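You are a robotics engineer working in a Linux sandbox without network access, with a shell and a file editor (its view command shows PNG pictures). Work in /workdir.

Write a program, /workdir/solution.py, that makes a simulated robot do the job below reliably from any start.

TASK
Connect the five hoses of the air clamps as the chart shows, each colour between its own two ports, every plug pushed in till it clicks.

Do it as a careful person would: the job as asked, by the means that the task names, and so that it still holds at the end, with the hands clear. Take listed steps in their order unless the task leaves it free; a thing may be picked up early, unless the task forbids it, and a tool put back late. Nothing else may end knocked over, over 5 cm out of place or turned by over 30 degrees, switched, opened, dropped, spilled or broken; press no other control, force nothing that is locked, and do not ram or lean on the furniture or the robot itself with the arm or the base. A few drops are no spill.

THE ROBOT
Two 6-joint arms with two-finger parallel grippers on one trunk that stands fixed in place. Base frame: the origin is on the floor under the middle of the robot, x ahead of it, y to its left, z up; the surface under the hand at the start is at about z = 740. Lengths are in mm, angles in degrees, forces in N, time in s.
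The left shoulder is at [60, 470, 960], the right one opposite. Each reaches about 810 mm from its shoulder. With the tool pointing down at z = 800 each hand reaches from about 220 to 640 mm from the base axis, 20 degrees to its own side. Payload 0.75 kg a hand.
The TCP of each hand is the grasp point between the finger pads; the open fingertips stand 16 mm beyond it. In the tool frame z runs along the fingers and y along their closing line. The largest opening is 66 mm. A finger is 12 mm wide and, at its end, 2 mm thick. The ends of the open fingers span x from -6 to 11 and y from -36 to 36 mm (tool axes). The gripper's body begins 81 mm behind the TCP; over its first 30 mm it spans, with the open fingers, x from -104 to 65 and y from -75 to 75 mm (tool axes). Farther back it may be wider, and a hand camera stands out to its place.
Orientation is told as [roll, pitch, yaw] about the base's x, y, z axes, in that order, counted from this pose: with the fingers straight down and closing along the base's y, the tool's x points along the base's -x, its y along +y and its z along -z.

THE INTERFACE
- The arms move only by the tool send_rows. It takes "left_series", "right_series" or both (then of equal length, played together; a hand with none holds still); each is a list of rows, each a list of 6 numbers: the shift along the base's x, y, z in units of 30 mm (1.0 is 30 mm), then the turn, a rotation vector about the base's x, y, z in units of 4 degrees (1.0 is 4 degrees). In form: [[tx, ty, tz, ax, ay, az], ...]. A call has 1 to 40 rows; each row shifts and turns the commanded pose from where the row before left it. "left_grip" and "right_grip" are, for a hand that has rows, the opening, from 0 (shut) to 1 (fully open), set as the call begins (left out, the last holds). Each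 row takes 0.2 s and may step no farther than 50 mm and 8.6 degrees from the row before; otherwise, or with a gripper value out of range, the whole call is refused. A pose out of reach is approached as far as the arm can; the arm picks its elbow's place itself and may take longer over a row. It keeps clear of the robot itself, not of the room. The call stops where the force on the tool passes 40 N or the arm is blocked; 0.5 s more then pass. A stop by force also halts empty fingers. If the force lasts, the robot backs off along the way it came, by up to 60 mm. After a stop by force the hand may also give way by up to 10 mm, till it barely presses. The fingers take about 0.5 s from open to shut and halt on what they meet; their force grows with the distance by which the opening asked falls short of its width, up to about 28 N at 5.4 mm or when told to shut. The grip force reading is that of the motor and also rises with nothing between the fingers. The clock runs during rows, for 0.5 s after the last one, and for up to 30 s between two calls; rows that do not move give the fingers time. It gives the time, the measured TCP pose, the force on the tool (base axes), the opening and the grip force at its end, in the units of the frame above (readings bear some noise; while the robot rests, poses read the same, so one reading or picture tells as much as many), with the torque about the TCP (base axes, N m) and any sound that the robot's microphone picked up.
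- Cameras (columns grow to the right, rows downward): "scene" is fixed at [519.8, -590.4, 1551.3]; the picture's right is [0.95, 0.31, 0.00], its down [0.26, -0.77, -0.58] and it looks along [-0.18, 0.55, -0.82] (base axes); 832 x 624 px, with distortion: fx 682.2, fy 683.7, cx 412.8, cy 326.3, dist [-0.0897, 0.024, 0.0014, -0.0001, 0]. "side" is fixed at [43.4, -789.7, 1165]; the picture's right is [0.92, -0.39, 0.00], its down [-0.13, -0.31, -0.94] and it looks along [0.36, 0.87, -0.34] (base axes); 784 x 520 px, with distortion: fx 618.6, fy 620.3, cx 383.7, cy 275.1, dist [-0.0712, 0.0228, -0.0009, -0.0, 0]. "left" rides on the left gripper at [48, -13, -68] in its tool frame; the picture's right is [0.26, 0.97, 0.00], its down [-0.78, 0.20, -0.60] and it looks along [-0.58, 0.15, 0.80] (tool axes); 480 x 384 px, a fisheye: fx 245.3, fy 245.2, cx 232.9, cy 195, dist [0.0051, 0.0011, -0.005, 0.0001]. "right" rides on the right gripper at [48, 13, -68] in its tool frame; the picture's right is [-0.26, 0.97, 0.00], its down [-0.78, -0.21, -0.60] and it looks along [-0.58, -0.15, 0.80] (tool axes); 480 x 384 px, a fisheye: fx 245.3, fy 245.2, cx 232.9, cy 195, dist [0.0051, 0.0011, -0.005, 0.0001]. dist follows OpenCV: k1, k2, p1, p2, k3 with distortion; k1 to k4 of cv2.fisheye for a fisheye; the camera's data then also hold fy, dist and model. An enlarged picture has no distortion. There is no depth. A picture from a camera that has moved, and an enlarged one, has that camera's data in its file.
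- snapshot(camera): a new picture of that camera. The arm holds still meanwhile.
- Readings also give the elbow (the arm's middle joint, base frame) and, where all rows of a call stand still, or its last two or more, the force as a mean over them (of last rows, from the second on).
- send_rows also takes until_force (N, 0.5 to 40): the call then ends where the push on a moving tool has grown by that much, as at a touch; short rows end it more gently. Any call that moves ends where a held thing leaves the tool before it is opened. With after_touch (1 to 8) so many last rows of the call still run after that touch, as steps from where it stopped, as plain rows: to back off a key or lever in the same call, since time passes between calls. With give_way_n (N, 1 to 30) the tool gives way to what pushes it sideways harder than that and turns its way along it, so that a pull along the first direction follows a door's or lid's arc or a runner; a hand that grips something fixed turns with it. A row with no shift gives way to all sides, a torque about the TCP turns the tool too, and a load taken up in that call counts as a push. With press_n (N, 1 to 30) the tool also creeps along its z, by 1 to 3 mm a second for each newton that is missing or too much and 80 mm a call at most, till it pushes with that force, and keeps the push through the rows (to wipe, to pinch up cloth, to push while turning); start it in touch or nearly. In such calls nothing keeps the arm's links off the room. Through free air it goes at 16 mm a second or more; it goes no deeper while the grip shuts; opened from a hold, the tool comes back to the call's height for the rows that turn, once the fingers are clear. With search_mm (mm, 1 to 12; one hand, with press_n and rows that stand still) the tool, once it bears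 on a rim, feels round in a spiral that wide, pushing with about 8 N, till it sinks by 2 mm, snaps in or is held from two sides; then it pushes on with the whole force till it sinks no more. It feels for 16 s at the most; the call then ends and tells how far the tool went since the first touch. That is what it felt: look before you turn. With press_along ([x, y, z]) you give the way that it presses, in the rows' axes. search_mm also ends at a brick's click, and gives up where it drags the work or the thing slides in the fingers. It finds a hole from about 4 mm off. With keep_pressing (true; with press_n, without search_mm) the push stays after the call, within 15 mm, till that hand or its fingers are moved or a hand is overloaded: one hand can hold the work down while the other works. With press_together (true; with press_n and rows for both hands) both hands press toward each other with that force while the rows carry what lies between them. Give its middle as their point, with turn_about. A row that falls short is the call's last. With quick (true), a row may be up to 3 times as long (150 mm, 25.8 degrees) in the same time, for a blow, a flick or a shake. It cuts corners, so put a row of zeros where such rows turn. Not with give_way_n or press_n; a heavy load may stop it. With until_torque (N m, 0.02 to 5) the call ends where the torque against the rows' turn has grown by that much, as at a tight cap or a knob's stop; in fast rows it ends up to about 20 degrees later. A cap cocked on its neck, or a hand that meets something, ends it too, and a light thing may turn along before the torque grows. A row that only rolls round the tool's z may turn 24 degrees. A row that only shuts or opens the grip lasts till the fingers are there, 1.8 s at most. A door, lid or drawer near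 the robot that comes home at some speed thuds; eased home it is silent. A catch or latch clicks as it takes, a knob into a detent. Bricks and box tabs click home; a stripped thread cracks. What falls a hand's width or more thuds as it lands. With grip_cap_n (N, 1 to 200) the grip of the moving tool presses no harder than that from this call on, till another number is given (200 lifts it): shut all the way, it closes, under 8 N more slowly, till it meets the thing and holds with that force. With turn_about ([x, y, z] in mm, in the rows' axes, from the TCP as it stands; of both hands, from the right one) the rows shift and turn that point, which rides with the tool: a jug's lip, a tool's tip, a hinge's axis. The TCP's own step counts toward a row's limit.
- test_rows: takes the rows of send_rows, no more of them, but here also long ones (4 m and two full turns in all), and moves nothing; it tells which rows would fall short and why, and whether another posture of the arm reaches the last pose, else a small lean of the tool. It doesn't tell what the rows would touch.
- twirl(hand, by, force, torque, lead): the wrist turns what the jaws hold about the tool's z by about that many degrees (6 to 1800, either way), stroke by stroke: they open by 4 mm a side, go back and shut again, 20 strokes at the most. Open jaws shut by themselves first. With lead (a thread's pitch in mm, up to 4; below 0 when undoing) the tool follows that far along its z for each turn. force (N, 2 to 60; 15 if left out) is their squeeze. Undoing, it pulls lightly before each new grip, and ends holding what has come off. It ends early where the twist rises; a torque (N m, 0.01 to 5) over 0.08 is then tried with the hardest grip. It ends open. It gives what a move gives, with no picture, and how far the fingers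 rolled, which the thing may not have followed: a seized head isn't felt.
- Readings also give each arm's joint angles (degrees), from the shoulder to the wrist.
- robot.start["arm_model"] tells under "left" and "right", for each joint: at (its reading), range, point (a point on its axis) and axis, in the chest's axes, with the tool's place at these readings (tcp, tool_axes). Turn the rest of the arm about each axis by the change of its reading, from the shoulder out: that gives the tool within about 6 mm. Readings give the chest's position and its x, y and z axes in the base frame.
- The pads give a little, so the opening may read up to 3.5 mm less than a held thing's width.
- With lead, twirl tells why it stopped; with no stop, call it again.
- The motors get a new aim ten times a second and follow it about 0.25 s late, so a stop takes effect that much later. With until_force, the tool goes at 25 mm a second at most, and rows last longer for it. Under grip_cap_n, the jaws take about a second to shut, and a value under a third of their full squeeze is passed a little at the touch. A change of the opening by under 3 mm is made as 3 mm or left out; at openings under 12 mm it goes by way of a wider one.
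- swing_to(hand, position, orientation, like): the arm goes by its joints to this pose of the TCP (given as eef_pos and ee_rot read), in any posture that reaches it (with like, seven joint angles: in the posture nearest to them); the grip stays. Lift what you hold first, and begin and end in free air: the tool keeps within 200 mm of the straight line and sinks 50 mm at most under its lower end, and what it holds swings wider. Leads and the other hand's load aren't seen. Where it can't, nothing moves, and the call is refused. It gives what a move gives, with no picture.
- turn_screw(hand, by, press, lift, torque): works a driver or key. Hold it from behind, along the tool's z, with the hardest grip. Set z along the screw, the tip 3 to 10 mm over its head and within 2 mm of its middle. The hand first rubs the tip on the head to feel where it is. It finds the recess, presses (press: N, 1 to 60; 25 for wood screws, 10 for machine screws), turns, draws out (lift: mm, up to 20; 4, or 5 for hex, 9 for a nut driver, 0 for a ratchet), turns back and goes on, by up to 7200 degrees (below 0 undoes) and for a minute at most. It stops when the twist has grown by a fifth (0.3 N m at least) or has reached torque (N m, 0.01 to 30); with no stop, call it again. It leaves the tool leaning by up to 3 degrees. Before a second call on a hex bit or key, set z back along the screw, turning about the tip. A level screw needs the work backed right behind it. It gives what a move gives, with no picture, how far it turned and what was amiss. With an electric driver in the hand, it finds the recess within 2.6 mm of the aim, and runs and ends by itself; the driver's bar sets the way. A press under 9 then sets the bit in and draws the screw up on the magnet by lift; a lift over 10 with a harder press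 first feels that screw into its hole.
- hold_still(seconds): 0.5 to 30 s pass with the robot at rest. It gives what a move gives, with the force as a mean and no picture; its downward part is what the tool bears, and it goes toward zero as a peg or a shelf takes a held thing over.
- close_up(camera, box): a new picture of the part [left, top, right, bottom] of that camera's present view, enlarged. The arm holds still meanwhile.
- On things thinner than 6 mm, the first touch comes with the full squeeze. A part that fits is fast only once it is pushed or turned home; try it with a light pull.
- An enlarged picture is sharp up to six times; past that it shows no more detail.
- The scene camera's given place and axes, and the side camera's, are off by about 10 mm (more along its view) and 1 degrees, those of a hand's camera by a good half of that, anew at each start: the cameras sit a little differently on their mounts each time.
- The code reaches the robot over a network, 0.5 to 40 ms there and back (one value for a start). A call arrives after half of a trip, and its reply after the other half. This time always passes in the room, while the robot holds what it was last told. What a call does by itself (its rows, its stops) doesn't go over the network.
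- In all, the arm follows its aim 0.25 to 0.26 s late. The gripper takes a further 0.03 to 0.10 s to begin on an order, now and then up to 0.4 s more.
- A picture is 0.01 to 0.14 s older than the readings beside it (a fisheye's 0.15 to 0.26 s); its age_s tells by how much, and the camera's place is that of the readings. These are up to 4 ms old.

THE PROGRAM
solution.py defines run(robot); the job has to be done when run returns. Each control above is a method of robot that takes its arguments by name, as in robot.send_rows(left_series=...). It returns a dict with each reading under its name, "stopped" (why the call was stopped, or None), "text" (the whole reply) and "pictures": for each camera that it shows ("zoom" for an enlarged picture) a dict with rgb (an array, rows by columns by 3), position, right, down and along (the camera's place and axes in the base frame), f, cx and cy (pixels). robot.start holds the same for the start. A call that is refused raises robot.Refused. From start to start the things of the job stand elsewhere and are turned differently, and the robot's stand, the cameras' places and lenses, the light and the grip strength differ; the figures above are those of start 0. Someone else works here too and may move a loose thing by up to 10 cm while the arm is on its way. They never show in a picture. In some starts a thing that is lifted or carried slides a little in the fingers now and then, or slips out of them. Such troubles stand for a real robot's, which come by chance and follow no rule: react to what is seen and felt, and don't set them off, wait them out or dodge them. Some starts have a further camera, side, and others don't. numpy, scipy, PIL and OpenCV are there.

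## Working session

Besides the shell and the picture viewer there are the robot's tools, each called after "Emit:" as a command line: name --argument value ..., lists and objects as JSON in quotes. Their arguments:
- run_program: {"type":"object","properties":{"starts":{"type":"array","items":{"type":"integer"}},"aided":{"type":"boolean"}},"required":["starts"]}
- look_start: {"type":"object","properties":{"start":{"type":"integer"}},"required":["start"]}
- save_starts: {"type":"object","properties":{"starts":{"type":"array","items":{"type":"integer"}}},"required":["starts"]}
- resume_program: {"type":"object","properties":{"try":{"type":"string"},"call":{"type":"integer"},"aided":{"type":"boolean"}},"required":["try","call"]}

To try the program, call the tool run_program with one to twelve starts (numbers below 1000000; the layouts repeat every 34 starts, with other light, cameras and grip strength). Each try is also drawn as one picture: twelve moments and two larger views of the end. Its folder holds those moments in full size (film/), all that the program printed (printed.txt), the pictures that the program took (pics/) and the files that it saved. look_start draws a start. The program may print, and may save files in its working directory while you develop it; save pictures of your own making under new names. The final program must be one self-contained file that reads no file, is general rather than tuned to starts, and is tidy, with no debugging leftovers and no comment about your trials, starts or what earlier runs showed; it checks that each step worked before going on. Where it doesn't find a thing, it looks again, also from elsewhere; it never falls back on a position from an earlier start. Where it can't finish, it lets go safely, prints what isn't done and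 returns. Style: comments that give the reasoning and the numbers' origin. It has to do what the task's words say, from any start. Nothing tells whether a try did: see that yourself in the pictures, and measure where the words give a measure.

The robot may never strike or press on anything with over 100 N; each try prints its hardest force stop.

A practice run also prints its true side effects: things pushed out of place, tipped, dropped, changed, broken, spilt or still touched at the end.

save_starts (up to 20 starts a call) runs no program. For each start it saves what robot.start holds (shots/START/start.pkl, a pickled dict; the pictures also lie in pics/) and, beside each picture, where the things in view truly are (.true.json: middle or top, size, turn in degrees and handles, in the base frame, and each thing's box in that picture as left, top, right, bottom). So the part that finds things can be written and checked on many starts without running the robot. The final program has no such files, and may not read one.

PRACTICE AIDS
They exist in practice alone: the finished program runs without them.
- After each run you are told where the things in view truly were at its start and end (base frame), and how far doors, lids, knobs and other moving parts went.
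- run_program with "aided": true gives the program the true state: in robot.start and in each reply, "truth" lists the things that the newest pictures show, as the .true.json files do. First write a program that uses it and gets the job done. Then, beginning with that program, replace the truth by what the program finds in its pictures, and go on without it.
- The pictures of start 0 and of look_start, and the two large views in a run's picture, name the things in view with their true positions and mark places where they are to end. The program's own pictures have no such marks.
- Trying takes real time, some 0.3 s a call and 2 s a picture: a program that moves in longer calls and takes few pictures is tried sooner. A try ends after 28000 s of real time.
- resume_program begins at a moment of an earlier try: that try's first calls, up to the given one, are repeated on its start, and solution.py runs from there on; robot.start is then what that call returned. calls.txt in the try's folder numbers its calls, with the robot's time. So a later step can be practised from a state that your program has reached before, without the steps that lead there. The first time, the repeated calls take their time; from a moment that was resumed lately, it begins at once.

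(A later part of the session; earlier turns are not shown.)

View /workdir/tmp/a.png

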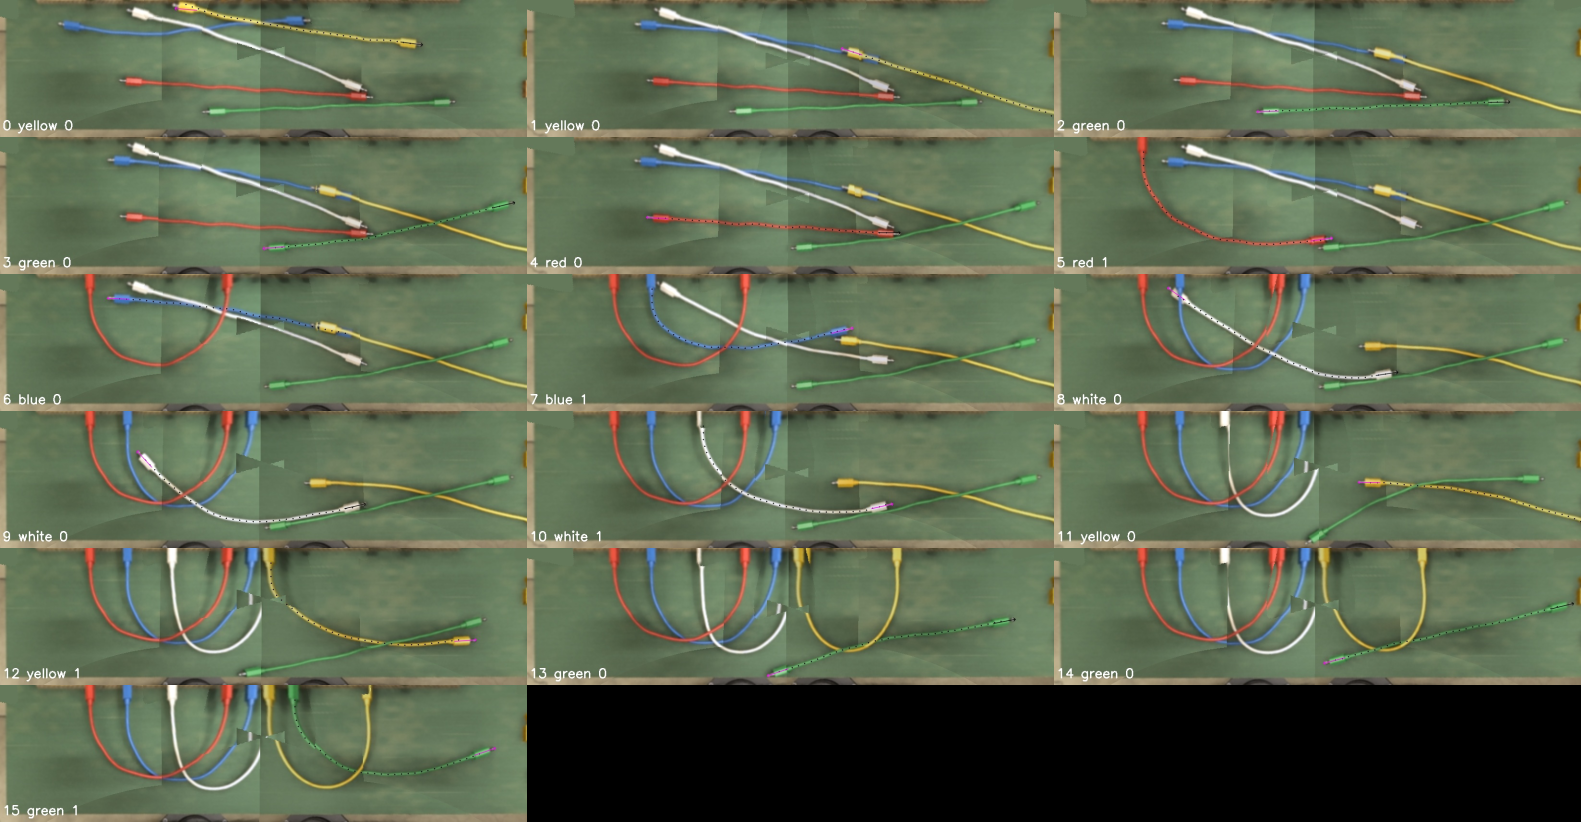

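```bash
cd /workdir && cat mk.sh && wc -l src/*.py dev/proxy.py dev/x9.py && cat src/a_geom.py src/b_vision.py src/c_shapes.py
```

```text
#!/bin/bash
# dev build: mk.sh dev/xN.py ; final build: mk.sh
cd /workdir
if [ -n "$1" ]; then cat src/*.py dev/proxy.py "$@" > solution.py; else cat src/*.py > solution.py; fi
python -c "import ast;ast.parse(open('solution.py').read())"
  130 src/a_geom.py
  167 src/b_vision.py
   77 src/c_shapes.py
  245 src/d_arm.py
   54 src/e_calibrate.py
   47 src/f_plug.py
   34 src/g_room.py
  164 src/h_table.py
  147 src/i_handle.py
  160 src/j_hands.py
  133 src/k_job.py
   39 dev/proxy.py
   25 dev/x9.py
 1422 total
import copy

import cv2
import numpy as np
from scipy.spatial.transform import Rotation

# ---------------------------------------------------------------- geometry

def unit(v):
    return v / np.linalg.norm(v, axis=-1, keepdims=True)


def turn(vector):
    """Rotation matrix of a rotation vector in degrees."""
    return cv2.Rodrigues(np.radians(np.asarray(vector, float)))[0]


def turn_vector(matrix):
    return Rotation.from_matrix(matrix).as_rotvec(degrees=True)


def rot_x(a):
    c, s = np.cos(np.radians(a)), np.sin(np.radians(a))
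    return np.array([[1, 0, 0], [0, c, -s], [0, s, c]])


def rot_y(a):
    c, s = np.cos(np.radians(a)), np.sin(np.radians(a))
    return np.array([[c, 0, s], [0, 1, 0], [-s, 0, c]])


def rot_z(a):
    c, s = np.cos(np.radians(a)), np.sin(np.radians(a))
    return np.array([[c, -s, 0], [s, c, 0], [0, 0, 1]])


def wrap(angle):
    return (angle + 180) % 360 - 180


def nearest_rotation(matrix):
    u, _, v = np.linalg.svd(matrix)
    return u @ v


class Pose:
    """A rigid placement: origin p and axes R (as columns)."""

    def __init__(self, p=(0, 0, 0), R=np.eye(3)):
        self.p, self.R = np.array(p, float), np.array(R, float)

    def __matmul__(self, other):
        return Pose(self.p + self.R @ other.p, self.R @ other.R)

    def __call__(self, points):
        return np.asarray(points, float) @ self.R.T + self.p

    def inv(self):
        return Pose(-self.R.T @ self.p, self.R.T)

    def shifted(self, by):
        return Pose(self.p + by, self.R)

    def nudged(self, by):
        """Shifted by by[:3] and turned by by[3:] about its own origin, in the outer axes."""
        return Pose(self.p + by[:3], turn(by[3:]) @ self.R)

    def minus(self, other):
        return np.r_[self.p - other.p, turn_vector(self.R @ other.R.T)]


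def jacobian(function, x, step=1e-2):
    y = function(x)
    return y, np.stack([(function(x + d) - y) / step for d in np.eye(len(x)) * step], -1)


# -------------------------------------------------------------- kinematics

DOWN = np.diag([-1.0, 1, -1])     # tool axes at orientation [0, 0, 0]
SIDE = {"left": 1, "right": -1}
# Link lengths, and the upper arm's built-in bend, as the points of arm_model give them.
UPPER_ARM, FOREARM, HAND, BEND = 305.94, 300.0, 199.7, 11.31


class Chain:
    """One arm: waist, shoulder, elbow, and a wrist whose three axes meet. Angles as read."""

    def __init__(self, hand, start):
        model = start["arm_model"][hand]
        self.sign = -SIDE[hand]
        self.shoulder = np.add(model["point"][1], start["chest position"])
        self.limits = np.delete(np.array(model["range"]), 2, 0)

    def frames(self, q):
        """Elbow, wrist and the axes of the waist, forearm, rolled forearm and tool."""
        waist = rot_z(self.sign * q[0])
        forearm = waist @ rot_y(q[1] + q[2])
        rolled = forearm @ rot_z(self.sign * q[3])
        elbow = self.shoulder + UPPER_ARM * waist @ rot_y(q[1] + BEND)[:, 2]
        wrist = elbow + FOREARM * forearm[:, 2]
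        return elbow, wrist, waist, forearm, rolled, rolled @ rot_y(q[4]) @ rot_z(self.sign * q[5])

    def pose(self, q):
        _, wrist, _, _, _, tool = self.frames(q)
        return Pose(wrist + HAND * tool[:, 2], tool)

    def stretch(self, pose):
        return np.linalg.norm(pose.p - HAND * pose.R[:, 2] - self.shoulder)

    def joints(self, pose):
        """Elbow-up angles for a pose; one that is too far gives the outstretched arm."""
        w = pose.p - HAND * pose.R[:, 2] - self.shoulder
        d = np.clip(np.linalg.norm(w), 50, UPPER_ARM + FOREARM - 1e-3)
        azimuth = np.degrees(np.arctan2(w[1], w[0]))
        slope = np.degrees(np.arctan2(np.hypot(w[0], w[1]), w[2]))
        upper = slope - np.degrees(np.arccos((UPPER_ARM**2 + d * d - FOREARM**2) / (2 * UPPER_ARM * d)))
        fore = slope + np.degrees(np.arccos((FOREARM**2 + d * d - UPPER_ARM**2) / (2 * FOREARM * d)))
        m = (rot_z(azimuth) @ rot_y(fore)).T @ pose.R
        roll, bend, spin = np.degrees([np.arctan2(m[1, 2], m[0, 2]), np.arccos(np.clip(m[2, 2], -1, 1)),
                                       np.arctan2(m[2, 1], -m[2, 0])])
        return np.array([self.sign * azimuth, upper - BEND, fore - upper + BEND,
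                         self.sign * roll, bend, self.sign * spin])

    def leverage(self, q):
        """How the weight's torque on each joint varies with the posture (about 1 at its largest)."""
        _, _, waist, forearm, rolled, tool = self.frames(q)
        hand = np.cross(tool[:, 2], [0, 0, -1])
        fore = np.sin(np.radians(q[1] + q[2])) + 0.3 * hand @ waist[:, 1]
        return np.array([0, 0.5 * np.sin(np.radians(q[1] + BEND)) + 0.3 * fore, fore,
                         self.sign * hand @ forearm[:, 2], hand @ rolled[:, 1], 0])


# ------------------------------------------------- pictures and edge models

class View:
    """A picture with its lens. Points and rays are in the camera's axes (right, down, along)."""

    def __init__(self, picture):
        self.rgb = picture["rgb"]
        self.f = np.array([picture["f"], picture.get("fy", picture["f"])])
        self.centre = np.array([picture["cx"], picture["cy"]])
        self.fisheye = np.array(picture["dist"]) if picture.get("model") == "fisheye" else None
        self.stated = Pose(picture["position"], nearest_rotation(
            np.stack([picture["right"], picture["down"], picture["along"]], 1)))
        self.size = np.array(self.rgb.shape[1::-1])
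        # The 10 keeps the grain of dark parts from counting as contrast.
        self.smooth = cv2.GaussianBlur(self.rgb.astype(np.float32), (0, 0), 0.7) + 10
        self.open = np.zeros(self.rgb.shape[:2], np.uint8)
        self.open[2:-3, 2:-3] = 1
        if self.fisheye is not None:      # the lens's circle ends at about 62 degrees
            rows, columns = np.indices(self.open.shape)
            self.open &= np.hypot(columns - self.centre[0], rows - self.centre[1]) < 1.04 * self.f[0]

    def project(self, points):
        xy, z = points[..., :2], points[..., 2:]
        if self.fisheye is None:
            return xy / np.maximum(z, 1e-3) * self.f + self.centre
        r = np.linalg.norm(xy, axis=-1, keepdims=True) + 1e-9
        a = np.minimum(np.arctan2(r, z), 1.5)
        k = self.fisheye
        a2 = a * a
        return xy / r * a * (1 + a2 * (k[0] + a2 * (k[1] + a2 * (k[2] + a2 * k[3])))) * self.f + self.centre

    def rays(self, pixels):
        xy = (np.asarray(pixels, float) - self.centre) / self.f
        if self.fisheye is None:
            return unit(np.concatenate([xy, np.ones_like(xy[..., :1])], -1))
        r = np.linalg.norm(xy, axis=-1, keepdims=True) + 1e-9
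        a, k = r, self.fisheye
        for _ in range(5):
            a2 = a * a
            a = r / (1 + a2 * (k[0] + a2 * (k[1] + a2 * (k[2] + a2 * k[3]))))
        return np.concatenate([xy / r * np.sin(a), np.cos(a)], -1)

    def shows(self, pixels):
        at = np.clip(pixels + 0.5, 0, self.size - 1).astype(int)
        return self.open[at[..., 1], at[..., 0]] > 0

    def sees(self, points):
        return self.shows(self.project(points)) & (points[..., 2] > 0)

    def without(self, solids, rim=3):
        """The same view with convex solids (each given by points on it) blanked out, and `rim` px around them."""
        other = copy.copy(self)
        other.open = self.open.copy()
        for points in solids:
            hull = cv2.convexHull(np.clip(self.project(points[points[:, 2] > 2]), -4000, 4000).astype(np.int32))
            cv2.fillConvexPoly(other.open, hull, 0)
            cv2.polylines(other.open, [hull], True, 0, 2 * rim)
        return other


def sample(image, pixels):
    """Bilinear values of an image at pixels of any shape."""
    flat = pixels.reshape(-1, 2).astype(np.float32)
    count = len(flat)
    grid = np.concatenate([flat, np.zeros((-count % 512, 2), np.float32)]).reshape(-1, 512, 2)
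    values = cv2.remap(image, grid, None, cv2.INTER_LINEAR, borderMode=cv2.BORDER_REPLICATE)
    return values.reshape((-1,) + image.shape[2:])[:count].reshape(pixels.shape[:-1] + image.shape[2:])


class Edges:
    """Points on a thing's edges. Each has a tangent, a way across the edge, and the colour mix
    (weights on log r, g, b) that rises that way; a mix of zeros stands for any change."""

    def __init__(self, points=(), tangents=(), across=(), mix=(), tag=()):
        self.points = np.reshape(points, (-1, 3)).astype(float)
        self.tangents, self.across, self.mix = (
            np.broadcast_to(np.reshape(a, (-1, 3)), self.points.shape).astype(float) for a in (tangents, across, mix))
        self.tag = np.broadcast_to(tag, len(self.points))

    @staticmethod
    def line(a, b, across, mix, count, tag=0):
        a, b = np.array(a, float), np.array(b, float)
        return Edges(a + np.outer((np.arange(count) + 0.5) / count, b - a), unit(b - a), across, mix, tag)

    @staticmethod
    def join(parts):
        return Edges(*(np.concatenate([getattr(e, name) for e in parts])
                       for name in ("points", "tangents", "across", "mix", "tag")))

    def __getitem__(self, keep):
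        return Edges(self.points[keep], self.tangents[keep], self.across[keep], self.mix[keep], self.tag[keep])

    def __len__(self):
        return len(self.points)

    def drawn(self, view, pose):
        """Pixels, and the unit normals in the picture, of the thing at this pose in the camera's frame."""
        at = view.project(pose(self.points))
        along = unit(view.project(pose(self.points + 0.2 * self.tangents)) - at + 1e-9)
        normal = np.stack([-along[:, 1], along[:, 0]], 1)
        way = ((view.project(pose(self.points + 0.2 * self.across)) - at) * normal).sum(1)
        return at, normal * np.where(way < 0, -1, 1)[:, None]


def mixed(change, mix):
    """A relative change of r, g and b (points, ..., 3) as the rise of each point's colour mix."""
    rise = np.einsum("n...c,nc->n...", change, mix)
    free = ~mix.any(1)
    rise[free] = np.linalg.norm(change[free], axis=-1) / 1.5
    return rise


def placement_scores(view, edges, pose, shifts, gap=1.0, full=0.25):
    """For each shift (camera's axes) of the thing from `pose`, the mean rise across its edges,
    each capped at `full`: 1 is a perfect match. A wider gap (px) forgives a coarser grid."""
    image = np.log(cv2.GaussianBlur(view.smooth, (0, 0), 0.6 * gap))
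    step = gap * edges.drawn(view, pose)[1][:, None]
    at = view.project(pose(edges.points)[:, None] + shifts)
    rise = mixed(sample(image, at + step) - sample(image, at - step), edges.mix)
    return (np.clip(rise / full, -0.5, 1) * view.shows(at)).mean(0)


def lattice(*axes):
    return np.stack(np.meshgrid(*axes, indexing="ij"), -1).reshape(-1, len(axes))


class Fit:
    """Result of fit_edges: the values x, their information from the picture alone, and which edges were met."""


def fit_edges(view, edges_at, pose_at, x, prior, prior_information, radii, floor=0.06):
    """Fits values x so that the edges_at(x), placed at pose_at(x), lie on the picture's edges.
    Each round seeks along the normals within a smaller radius (px)."""
    x = np.array(x, float)
    result = Fit()
    for radius in radii:
        edges = edges_at(x)
        result.x, result.edges, result.met = x, edges, np.zeros(len(edges), bool)
        result.information = np.zeros((len(x), len(x)))
        if not len(edges):
            break
        at, normal = edges.drawn(view, pose_at(x))
        steps = np.arange(-radius - 0.5, radius + 1, 0.5)
        line = at[:, None] + steps[None, :, None] * normal[:, None]
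        ahead, behind = sample(view.smooth, line + normal[:, None]), sample(view.smooth, line - normal[:, None])
        # Dividing by one level for the whole line frees the rise from the exposure without shifting its peak.
        rise = mixed((ahead - behind) * 2 / (ahead + behind).mean(1, keepdims=True), edges.mix) * view.shows(line)
        low, mid, high = rise[:, :-2], rise[:, 1:-1], rise[:, 2:]
        peaks = (mid >= low) & (mid > high) & (mid > floor)
        merit = peaks * np.minimum(mid, 6 * floor) * np.exp(-0.5 * (steps[1:-1] / (0.8 * radius)) ** 2)
        pick = (np.arange(len(edges)), merit.argmax(1))
        bend = np.minimum(low[pick] - 2 * mid[pick] + high[pick], -1e-6)
        offset = steps[1:-1][pick[1]] + 0.25 * np.clip((low[pick] - high[pick]) / bend, -1, 1)
        seen = at + offset[:, None] * normal
        trust = (merit[pick] > 0) * np.minimum(mid[pick] / (2.5 * floor), 1)
        scale = max(0.35 * radius, 0.6)
        for _ in range(3):
            miss, slope = jacobian(lambda v: ((view.project(pose_at(v)(edges.points)) - seen) * normal).sum(1), x)
            weight = trust / (1 + (miss / scale) ** 2) ** 2 / scale**2
            result.information = slope.T @ (weight[:, None] * slope)
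            x = x - np.linalg.solve(result.information + prior_information,
                                    slope.T @ (weight * miss) + prior_information @ (x - prior))
        result.x, result.miss, result.seen = x, miss, seen
        result.met = (trust > 0) & (np.abs(miss) < 1.5 * scale)
    return result


# ----------------------------------------------------- the rail and fingers
# All work is done in the rail's frame: its origin is the mouth of the IN port, x runs into the
# ports, y to the left and z up. The sizes were measured in pictures of the rail.

PORTS = {"left PULL": 350, "left PUSH": 280, "OUT": 185, "valve 1": 92, "valve 2": 46, "IN": 0,
         "valve 3": -46, "valve 4": -92, "right PUSH": -230, "right PULL": -300}
TABLE = -40.0             # the ports' axes run 40 mm over the table
TABLE_IN_BASE = 740.0     # from the robot's description
FACE = 17.9               # the blocks' front, behind the brass barrels


def rail_outline():
    """The white label over each port, the grey ring in its mouth, and the foot of the plywood."""
    parts = []
    for y in PORTS.values():
        white = (1, 0, 0) if abs(y) < 100 else (0, 0, 1)     # against the blue block, red rises most
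        half, low, high = 15.05, 13.6, 26.7
        parts += [Edges.line((FACE, y - half + 1, z), (FACE, y + half - 1, z), (0, 0, way), white, 8, "label")
                  for z, way in ((low, 1), (high, -1))]
        parts += [Edges.line((FACE, y - way * half, low + 1), (FACE, y - way * half, high - 1), (0, way, 0),
                             white, 5, "label") for way in (1, -1)]
        angle = np.radians(np.arange(9, 360, 18))
        outward = np.stack([0 * angle, np.cos(angle), np.sin(angle)], 1)
        parts.append(Edges(4.73 * outward + [0, y, 0], np.cross(outward, [1, 0, 0]), outward, (1, 0, -1), "ring"))
    parts.append(Edges.line((15.1, -330, -39.4), (15.1, 380, -39.4), (0, 0, 1), (1, -1, 0), 70, "foot"))
    return Edges.join(parts)


RAIL = rail_outline()


def find_valve_block(view, camera):
    """Where the rail's origin lies in the frame that `camera` is given in (the base's), judged by the
    blue valve block, 230 mm long, with nothing blue around it. None if there is no such block."""
    logs = np.log(view.smooth)
    blue = np.clip((logs[..., 2] - logs[..., 0]) / 0.5, 0, 1)
    along = np.linspace(-108, 108, 13)
    inside = np.r_[lattice([24, 40, 56, 68], along, [30]), lattice([FACE], along, [-18, 8])]
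    around = np.r_[lattice([24, 40, 56, 68], [-136, -122, 122, 136], [30]), lattice([85], along, [30]),
                   lattice([5], along, [TABLE])]
    origins = lattice(np.arange(300, 750, 4.0), np.arange(-350, 350, 4.0), [TABLE_IN_BASE - TABLE])
    shares = []
    for points in (inside, around):
        seen = camera.inv()(origins[:, None] + points)
        weight = view.sees(seen)
        shares.append((sample(blue, view.project(seen)) * weight).sum(1) / np.maximum(weight.sum(1), 0.7 * len(points)))
    score = shares[0] - shares[1]
    return origins[score.argmax()] if score.max() > 0.4 else None


# A finger in the tool's frame, measured in the hand cameras' pictures: the tip's inner edge runs from
# x = 8.4 to -1.5 at z = 16 and is 2 mm thick; its sides spread by these slopes toward the gripper.
TIP_BACK, TIP_FRONT, TIP_Z = 8.4, -1.5, 16.0


def finger_corners(opening, side, back):
    """Corners of a finger's section `back` mm behind its tip: front and rear inside, rear and front outside."""
    front, rear = TIP_FRONT - 0.36 * back, TIP_BACK + 0.2 * back
    inner, outer = side * (opening / 2 + 0.1 * back), side * (opening / 2 + 2 + 0.44 * back)
    return np.array([(x, y, TIP_Z - back) for x, y in ((front, inner), (rear, inner), (rear, outer), (front, outer))])


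def finger_solids(opening):
    return [np.concatenate([finger_corners(opening, side, back) for back in range(0, 76, 5)]) for side in (1, -1)]


def finger_outline(opening):
    """The edges of the dark fingers that stand against the background in their own camera's picture."""
    parts, brighter = [], np.ones(3) / 3
    for side in (1, -1):
        tip, near, far = (finger_corners(opening, side, back) for back in (0, 1, 30))
        parts += [Edges.line(tip[0] + [1, 0, 0], tip[1] - [1, 0, 0], (0, 0, 1), brighter, 10),
                  Edges.line(near[0], far[0], (-1, 0, 0), brighter, 14),
                  Edges.line(near[2], far[2], (1, side / 2, 0), brighter, 14)]
    return Edges.join(parts)
```

```bash
cd /workdir && cat src/d_arm.py src/e_calibrate.py src/f_plug.py src/g_room.py
```

```text
# ------------------------------------------------------------------ one arm

class Arm:
    """Moves one hand by its true pose in the rail's frame.

    Three poses differ. The command is what the rows add up to. The reading trails it by the droop
    under the arm's weight and by a dead band of friction in each joint. The true pose differs from
    the reading by an offset and some sag in each joint; those are learnt from pictures of the rail."""

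    # Degrees by which each joint's command exceeds its reading, per unit of Chain.leverage, and half the
    # dead band; both from reaching the same poses from either side.
    DROOP = np.array([0, -1.8, -0.6, -0.5, -0.55, 0])
    DEAD_BAND = np.array([0.27, 0.3, 0.42, 0.17, 0.17, 0.33])
    DEAD_BAND_LOADED = np.array([0, 0.65, 0, 0, 0, 0])
    # Degrees by which each joint yields to 1 N m, from loading one joint at a time with the hand held fast.
    YIELD = np.array([0.71, 0.31, 0.23, 1.2, 0.9, 2.05])
    # The learnt values, and how far they may be from their first guess.
    OFFSET, SAG, MOUNT, ORIGIN = slice(0, 6), slice(6, 12), slice(12, 18), slice(18, 21)
    SPREAD = np.r_[1.5, 1.5, 1.5, 2.5, 2.5, 2.5, 0.01, 0.4, 0.4, 0.4, 0.4, 0.01, 8, 8, 10, 0.7, 0.7, 0.7, 40, 40, 5]

    def __init__(self, robot, hand):
        self.robot, self.hand, self.side = robot, hand, SIDE[hand]
        self.chain, self.clicks = Chain(hand, robot.start), 0
        self.read(robot.start)
        self.command = self.chain.pose(self.q + self.droop(self.q))
        self.stated_mount = self.chain.pose(self.q).inv() @ View(robot.start["pictures"][hand]).stated
        self.guess = np.zeros(21)
        self.guess[self.SAG] = 0, 0.2, 0.3, 0.1, 0.2, 0
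        self.guess_information = np.diag(self.SPREAD**-2.0)
        self.learnt, self.information = self.guess.copy(), self.guess_information.copy()
        self.sightings = []

    # -- readings and the model of the true pose

    def read(self, reply):
        def value(name):
            return reply[f"{self.hand}_{name}"]
        tool = Rotation.from_euler("xyz", value("ee_rot"), degrees=True).as_matrix() @ DOWN
        self.q = self.chain.joints(Pose(value("eef_pos"), tool))
        self.opening, self.force = value("opening"), np.array(value("wrist_force"))
        self.clicks += "snap" in (reply.get("heard") or "")
        return reply

    def droop(self, q):
        return self.DROOP * self.chain.leverage(q)

    def dead_band(self, q):
        return self.DEAD_BAND + self.DEAD_BAND_LOADED * np.abs(self.chain.leverage(q))

    def tool_at(self, q, learnt):
        true = q + learnt[self.OFFSET] + learnt[self.SAG] * self.chain.leverage(q)
        return self.chain.pose(true).shifted(-learnt[self.ORIGIN])

    def camera_at(self, q, learnt):
        return self.tool_at(q, learnt) @ self.stated_mount.nudged(learnt[self.MOUNT])

    @property
    def tool(self):
        return self.tool_at(self.q, self.learnt)

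    @property
    def mount(self):
        return self.stated_mount.nudged(self.learnt[self.MOUNT])

    def joints_for(self, pose):
        true = self.chain.joints(pose.shifted(self.learnt[self.ORIGIN]))
        return true - self.learnt[self.OFFSET] - self.learnt[self.SAG] * self.chain.leverage(true)

    def ease(self, pose):
        """How comfortably the arm reaches a pose: at least 1 is at ease, below 0 is impossible.
        The wrist must stay bent, since straight it loses a way to turn."""
        q = self.joints_for(pose)
        low, high = self.chain.limits.T
        return min((598 - self.chain.stretch(pose.shifted(self.learnt[self.ORIGIN]))) / 25, (q[4] - 18) / 15,
                   (np.minimum(q - low, high - q).min() - 3) / 6, (100 - abs(q[3])) / 30)

    # -- moving

    def send(self, commands, grip=None, still=0, **options):
        rows = []
        for command in commands:
            step = command.minus(self.command)
            count = int(max(np.linalg.norm(step[:3]) / 48, np.linalg.norm(step[3:]) / 8.3)) + 1
            rows += [(step / count / [30, 30, 30, 4, 4, 4]).tolist()] * count
            self.command = command
        rows += [[0.0] * 6] * still
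        if grip is not None:
            options[self.hand + "_grip"] = float(np.clip(grip / 66.1, 0, 1))
        while True:
            reply = self.read(self.robot.send_rows(**{self.hand + "_series": rows[:40]}, **options))
            rows = rows[40:]
            if reply["stopped"]:      # a stop puts the command where the hand is
                self.command = self.chain.pose(self.q)
            if reply["stopped"] or not rows:
                return reply

    def locate_command(self, way=0):
        """Sets the command by the reading, with the arm in free air. A joint that has just moved (way is
        its direction) lies at the end of its dead band, any other (way 0) somewhere within it."""
        middle, band = self.q + self.droop(self.q), self.dead_band(self.q)
        lead = np.clip(self.chain.joints(self.command) - middle, -band, band)
        self.command = self.chain.pose(middle + np.where(way, way * band, lead))

    def line_to(self, start, goal, step):
        """Joint readings along a straight line of the TCP, slow at both ends. The tool turns as the joints
        would take it, which chooses the way round that the wrist can go."""
        first, last = self.joints_for(start), self.joints_for(goal)
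        length = max(np.linalg.norm(goal.p - start.p) / step, np.abs(last - first).max() / min(0.25 * step, 8))
        count = int(np.ceil(1.35 * length + 0.3))
        shares = np.arange(1, count + 1) / count
        shares = 0.3 * shares + 0.7 * (3 * shares**2 - 2 * shares**3)
        return [self.joints_for(Pose(start.p + s * (goal.p - start.p), self.tool_at(first + s * (last - first), self.learnt).R))
                for s in shares]

    def move(self, *goals, step=35, grip=None, still=1, **options):
        """Through the goals, at up to `step` mm a row. Each joint is led by its droop and its dead band."""
        path, start = [], self.tool
        for goal in goals:
            path += self.line_to(start, goal, step)
            start = goal
        lead = self.chain.joints(self.command) - self.q - self.droop(self.q)
        anchor, way, commands = self.q.copy(), np.zeros(6), []
        for q in path:
            moved = np.abs(q - anchor) > 0.06        # the encoders' step is 0.09 degrees
            way = np.where(moved, np.sign(q - anchor), way)
            anchor = np.where(moved, q, anchor)
            commands.append(self.chain.pose(q + self.droop(q) + np.where(way, way * self.dead_band(q), lead)))
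        before = self.q
        reply = self.send(commands, grip, still, **options)
        self.locate_command(0 if reply["stopped"] else way * (np.abs(self.q - before) > 0.15))
        return reply

    def settle(self, goal, point=(0, 0, 0), within=0.7, tries=4):
        """Corrects until a point of the tool is that near to where the goal puts it."""
        for _ in range(tries):
            if np.linalg.norm(self.tool(point) - goal(point)) < within:
                break
            self.move(goal)

    def press(self, goal, point, force, way, rows=3):
        """Aims at the goal while a point of the tool exerts a force (N). The waist yields some 3 mm to each
        newton and the elbow a tenth of that, so a command that simply lay farther ahead would push askew;
        each joint is led instead by what its own share of the load bends it, and by its friction along `way`."""
        q = self.joints_for(goal)
        _, slope = jacobian(lambda angles: self.tool_at(angles, self.learnt)(point), q)
        torque = np.degrees(slope.T @ force) / 1000
        sliding = np.tanh((self.joints_for(goal.shifted(way)) - q) / 0.01)
        first = self.chain.joints(self.command)
        last = q + self.droop(q) + sliding * self.dead_band(q) + self.YIELD * torque
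        return self.send([self.chain.pose(first + (last - first) * (k + 1) / rows) for k in range(rows)])

    def grip(self, opening, still=3, **options):
        return self.send([], opening, still, **options)

    # -- seeing

    def look(self, box=None):
        """A picture of the hand's camera, whole or a part enlarged; its pose is the camera's in the rail's frame."""
        if box is None:
            view = View(self.robot.snapshot(camera=self.hand)["pictures"][self.hand])
        else:
            view = View(self.robot.close_up(camera=self.hand, box=[int(v) for v in box])["pictures"]["zoom"])
        view.q, view.pose = self.q, self.camera_at(self.q, self.learnt)
        return view

    def past_fingers(self, view):
        return view.without([self.mount.inv()(solid) for solid in finger_solids(self.opening)])

    def learn_mount(self, view):
        """The camera may sit 20 mm from its stated place; the open fingers show where it is."""
        edges = finger_outline(self.opening)
        shifts = lattice(np.arange(-16, 16.1), np.arange(-16, 16.1), np.arange(-30, 30.1, 2))
        scores = placement_scores(view, edges, self.stated_mount.inv(), shifts, view.f[0] / 100, 0.5)
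        fit = fit_edges(view, lambda x: edges, lambda x: self.stated_mount.nudged(x).inv(),
                        np.r_[-self.stated_mount.R @ shifts[scores.argmax()], 0, 0, 0],
                        np.zeros(6), np.diag(self.SPREAD[self.MOUNT]**-2.0), (5, 3, 2, 1.5))
        if fit.met.mean() < 0.7:
            return False
        # The errors along one edge are much alike, so its points count for far less than their number.
        self.guess[self.MOUNT] = self.learnt[self.MOUNT] = fit.x
        self.guess_information[self.MOUNT, self.MOUNT] += fit.information / 10
        self.information = self.guess_information.copy()
        return True

    def sight_rail(self, view):
        """Finds the rail's edges near where they are expected and learns from them. True if found."""
        expected = self.camera_at(view.q, self.learnt)
        edges = RAIL[view.sees(expected.inv()(RAIL.points))]
        distance = np.linalg.norm(edges.points - expected.p, axis=1)
        edges = edges[distance < np.where(edges.tag == "ring", 0.8, 1.6) * view.f[0]]
        labels = edges[edges.tag == "label"]
        if len(labels) < 20:
            return False
        _, slope = jacobian(lambda v: self.camera_at(view.q, v).minus(expected), self.learnt)
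        doubt = slope @ np.linalg.solve(self.information, slope.T) + np.diag([1, 1, 1, 0.04, 0.04, 0.04])

        # Coarse search: shifts across and along the line of sight, and turns about it, to three times the doubt.
        middle = labels.points.mean(0)
        sight, depth = unit(middle - expected.p), np.linalg.norm(middle - expected.p)
        level = unit(np.cross(sight, [0, 0, 1]))
        axes = np.array([level, np.cross(sight, level), sight])
        moves = axes @ np.c_[np.eye(3), np.radians(np.cross(np.eye(3), middle - expected.p)).T]
        reach = np.minimum(3 * np.sqrt(np.diag(moves @ doubt @ moves.T)), [20, 20, 36])
        steps = np.array([1.5, 1.5, 6]) * depth / view.f[0]
        shifts = lattice(*(s * np.arange(-np.ceil(r / s), np.ceil(r / s) + 1) for r, s in zip(reach, steps))) @ axes
        turns = round(3 * np.sqrt(sight @ doubt[3:, 3:] @ sight) / 1.5)
        near = edges[np.abs(edges.points[:, 1] - middle[1]) < 130][::2]
        best = -1, None
        for angle in 1.5 * np.arange(-turns, turns + 1):
            camera = expected.nudged(np.r_[0, 0, 0, angle * sight])
            scores = placement_scores(view, near, camera.inv(), -shifts @ camera.R, 1.5)
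            if scores.max() > best[0]:
                best = scores.max(), np.r_[shifts[scores.argmax()], angle * sight]

        fit = fit_edges(view, lambda x: edges, lambda x: expected.nudged(x).inv(), best[1], np.zeros(6),
                        np.linalg.inv(doubt), (4, 3, 2, 1.5, 1.5))
        met = fit.met[edges.tag == "label"]
        if met.sum() < 16 or met.mean() < 0.6:
            return False
        self.sightings.append((view.q, expected.nudged(fit.x), fit.information / 6))
        self.relearn()
        view.pose = self.camera_at(view.q, self.learnt)
        return True

    def relearn(self):
        """Least squares over the sightings. The model is good to about 0.8 mm and 0.2 degrees across the
        table; the newest sighting is trusted more than that, since the hand is to work right there."""
        roots = []
        for k, (_, _, information) in enumerate(self.sightings):
            slack = np.array([0.8, 0.8, 0.8, 0.2, 0.2, 0.2]) * (0.15 if k == len(self.sightings) - 1 else 1)
            values, vectors = np.linalg.eigh(np.linalg.inv(np.linalg.inv(information + 1e-6 * np.eye(6)) + np.diag(slack**2)))
            roots.append(np.sqrt(np.maximum(values, 0))[:, None] * vectors.T)

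        def misses(learnt):
            return np.array([root @ self.camera_at(q, learnt).minus(camera)
                             for (q, camera, _), root in zip(self.sightings, roots)])

        for _ in range(3):
            miss, slope = jacobian(misses, self.learnt)
            weight = 1 / (1 + (miss**2).sum(1) / 25)      # a sighting that fits nothing else counts little
            self.information = self.guess_information + np.einsum("n,nik,nil->kl", weight, slope, slope)
            self.learnt = self.learnt - np.linalg.solve(self.information, np.einsum("n,nik,ni->k", weight, slope, miss)
                                                        + self.guess_information @ (self.learnt - self.guess))


# -------------------------------------------------------------- calibration

class Trouble(Exception):
    """A step that did not work."""


def tool_axes(yaw=0, pitch=0, roll=0):
    """Fingers down and pitched forward, rolled about the forward direction, which is then turned by yaw."""
    return rot_z(yaw) @ rot_x(roll) @ rot_y(-pitch) @ DOWN


def viewpoint(arm, target, distance, axes, angle=14):
    """The tool's pose that shows the target `angle` degrees off the fingers' direction; up to about
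    25 degrees the fingers hide nothing."""
    camera = np.array(target, float) - distance * axes @ rot_y(-angle)[:, 2]
    return Pose(camera - axes @ arm.mount.p, axes)


def park(arm):
    """High, in front of its own shoulder, where it is out of the other arm's way."""
    place = np.array([300, arm.side * 500, 1020]) - arm.learnt[arm.ORIGIN]
    arm.move(Pose(place, DOWN), step=45, still=0)


def calibrate(arm):
    """Learns where the camera sits, where the rail is, and how the arm's true pose differs from its readings."""
    s = arm.side
    fingers_found = block_found = False
    # Until the rail is found the origin is zero, so these places are in the base's frame.
    for x, y, z, pitch in ((320, 90, 950, 38), (280, 30, 990, 38), (360, 160, 960, 42), (250, 120, 930, 30)):
        arm.move(Pose(np.array([x, s * y, z]) - arm.learnt[arm.ORIGIN], tool_axes(0, pitch)), grip=66.1)
        fingers_found = fingers_found or arm.learn_mount(arm.look((70, 30, 410, 330)))
        if not fingers_found:
            continue
        view = arm.past_fingers(arm.look())
        origin = find_valve_block(view, view.pose.shifted(arm.learnt[arm.ORIGIN]))
        if origin is not None:
            arm.guess[arm.ORIGIN] = arm.learnt[arm.ORIGIN] = origin
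            block_found = arm.sight_rail(view)
            if block_found:
                break
    if not block_found:
        raise Trouble(f"the {arm.hand} hand's camera did not find the rail")
    # Views along this arm's half of the rail, with the wrist turned differently in each.
    for y, distance, yaw, pitch, roll in ((40, 200, -25, 36, 0), (110, 190, 30, 30, 0), (200, 180, -40, 28, 0),
                                          (290, 180, 35, 26, 0), (300, 230, -20, 20, 15), (140, 170, 0, 30, -20)):
        pose = viewpoint(arm, (FACE, s * y, 10), distance, tool_axes(s * yaw, pitch, s * roll), 20)
        if arm.ease(pose) > 0:
            arm.move(pose)
            arm.sight_rail(arm.past_fingers(arm.look()))
    if len(arm.sightings) < 4:
        raise Trouble(f"the {arm.hand} hand's camera saw too little of the rail")


# ----------------------------------------------------------------- the plug
# A plug's frame: the origin is the middle of the hexagonal body's front, x runs toward the steel nipple.
# Sizes measured in close-ups: nipple 14 mm, body 32 mm and 15 across flats, boot 10 mm, hose 6 mm thick.

NIPPLE, BODY, BOOT, HEX_RADIUS, HOSE_RADIUS, HOSE_LENGTH = 14.0, 32.0, 10.0, 8.66, 3.0, 420.0
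LYING = TABLE + 7.5       # height of the axis of a plug on the table
# The mix of log r, g and b that is higher on each hose than on the green table or the dark fingers.
MIX = {"red": (1, -1, 0), "blue": (-1, 0, 1), "white": (0.5, 0, 0.5), "yellow": (0.7, 0.3, -1), "green": (-0.5, 1, -0.5)}


def hexagon(x, radius=HEX_RADIUS):
    angle = np.radians(np.arange(7) * 60)
    return np.stack([np.full(7, x), radius * np.cos(angle), radius * np.sin(angle)], 1)


def plug_solid():
    return np.r_[hexagon(0), hexagon(-BODY), hexagon(NIPPLE, 3), hexagon(-BODY - BOOT, 4)]


def plug_outline(eye, colour):
    """The edges of a plug that are seen from `eye`: its outline, and the creases between its faces."""
    front, rear = hexagon(-0.6), hexagon(0.6 - BODY)      # the body's ends are chamfered
    normals = unit((front[:-1] + front[1:]) * [0, 1, 1])
    facing = normals @ eye > 7.5
    axis, parts = np.array([1.0, 0, 0]), []

    def add(a, b, inward, one_seen, other_seen, count):
        if one_seen != other_seen:
            parts.append(Edges.line(a, b, inward, MIX[colour], count, "outline"))
        elif one_seen:
            parts.append(Edges.line(a, b, inward, (0, 0, 0), count, "crease"))

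    for k in range(6):
        radial = front[k] * [0, 1, 1]
        inward = -radial if facing[k - 1] != facing[k] else np.cross(radial, axis)
        add(rear[k], front[k], unit(inward), facing[k - 1], facing[k], 10)
        for corners, way in ((front, 1), (rear, -1)):
            end_seen = way * (eye[0] - corners[0, 0]) > 0
            add(corners[k], corners[k + 1], -normals[k] if end_seen else -way * axis, facing[k], end_seen, 4)
    toward = unit(eye * [0, 1, 1])
    for way in (1, -1):
        rim = way * np.cross(axis, toward)
        parts.append(Edges.line(4.9 * rim - (BODY + 2) * axis, 3.95 * rim - (BODY + BOOT - 1) * axis, -rim,
                                MIX[colour], 5, "outline"))
    return Edges.join(parts)


# -------------------------------------------------------- keeping clear of things

def around_port(y, front, back, half):
    return (front, y - half, -half), (back, y + half, half)


# Lowest and highest corner of each fixed thing, from pictures of the rail, rounded outward.
FIXTURES = np.array([around_port(y, 0, FACE, 10) for y in PORTS.values()] + [
    ((15, -450, TABLE), (90, 500, -25)),      # plywood
    ((FACE, -450, TABLE), (90, 500, 31)),     # clamps, regulator, valve block and end stops
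    ((30, -90, TABLE), (66, 90, 48)),         # the valve's buttons, with 8 mm to spare
    ((15, 158, TABLE), (80, 212, 88)),        # the regulator's knob and gauge
    ((88, -260, TABLE), (400, 260, 55))], float)     # the chart's riser
CHART_FOOT, CHART_FRONT = np.array([85.0, 0, 55]), unit(np.array([-265.0, 0, 193]))


def hand_points(opening, camera):
    """Points all over the hand, in the tool's frame: fingers, their carriages, the slide, the box
    that juts out opposite the camera, and the camera."""
    return np.concatenate(
        [finger_corners(opening, side, back) for side in (1, -1) for back in (0, 7, 14, 22, 30, 38, 46, 54, 62)]
        + [lattice([-24, 0, 24], side * (opening / 2 + np.array([8, 25, 42])), [-46, -64]) for side in (1, -1)]
        + [lattice([-30, 0, 30], np.linspace(-75, 75, 7), [-81]), lattice([-104, -80, -55], [-28, 0, 28], [-83]),
           lattice([-104], [-28, 28], [-125]), camera + lattice([-10, 12], [-11, 11], [-12, 6])])


def clearance(points, boxes=FIXTURES):
    """The least distance from the points to the boxes and the chart; below 0 is inside."""
    beyond = np.maximum(boxes[:, 0] - points[:, None], points[:, None] - boxes[:, 1])
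    distance = np.linalg.norm(np.maximum(beyond, 0), axis=-1) + np.minimum(beyond.max(-1), 0)
    chart = np.maximum((points - CHART_FOOT) @ CHART_FRONT, CHART_FOOT[0] - points[:, 0])
    return min(distance.min(), chart.min())
```

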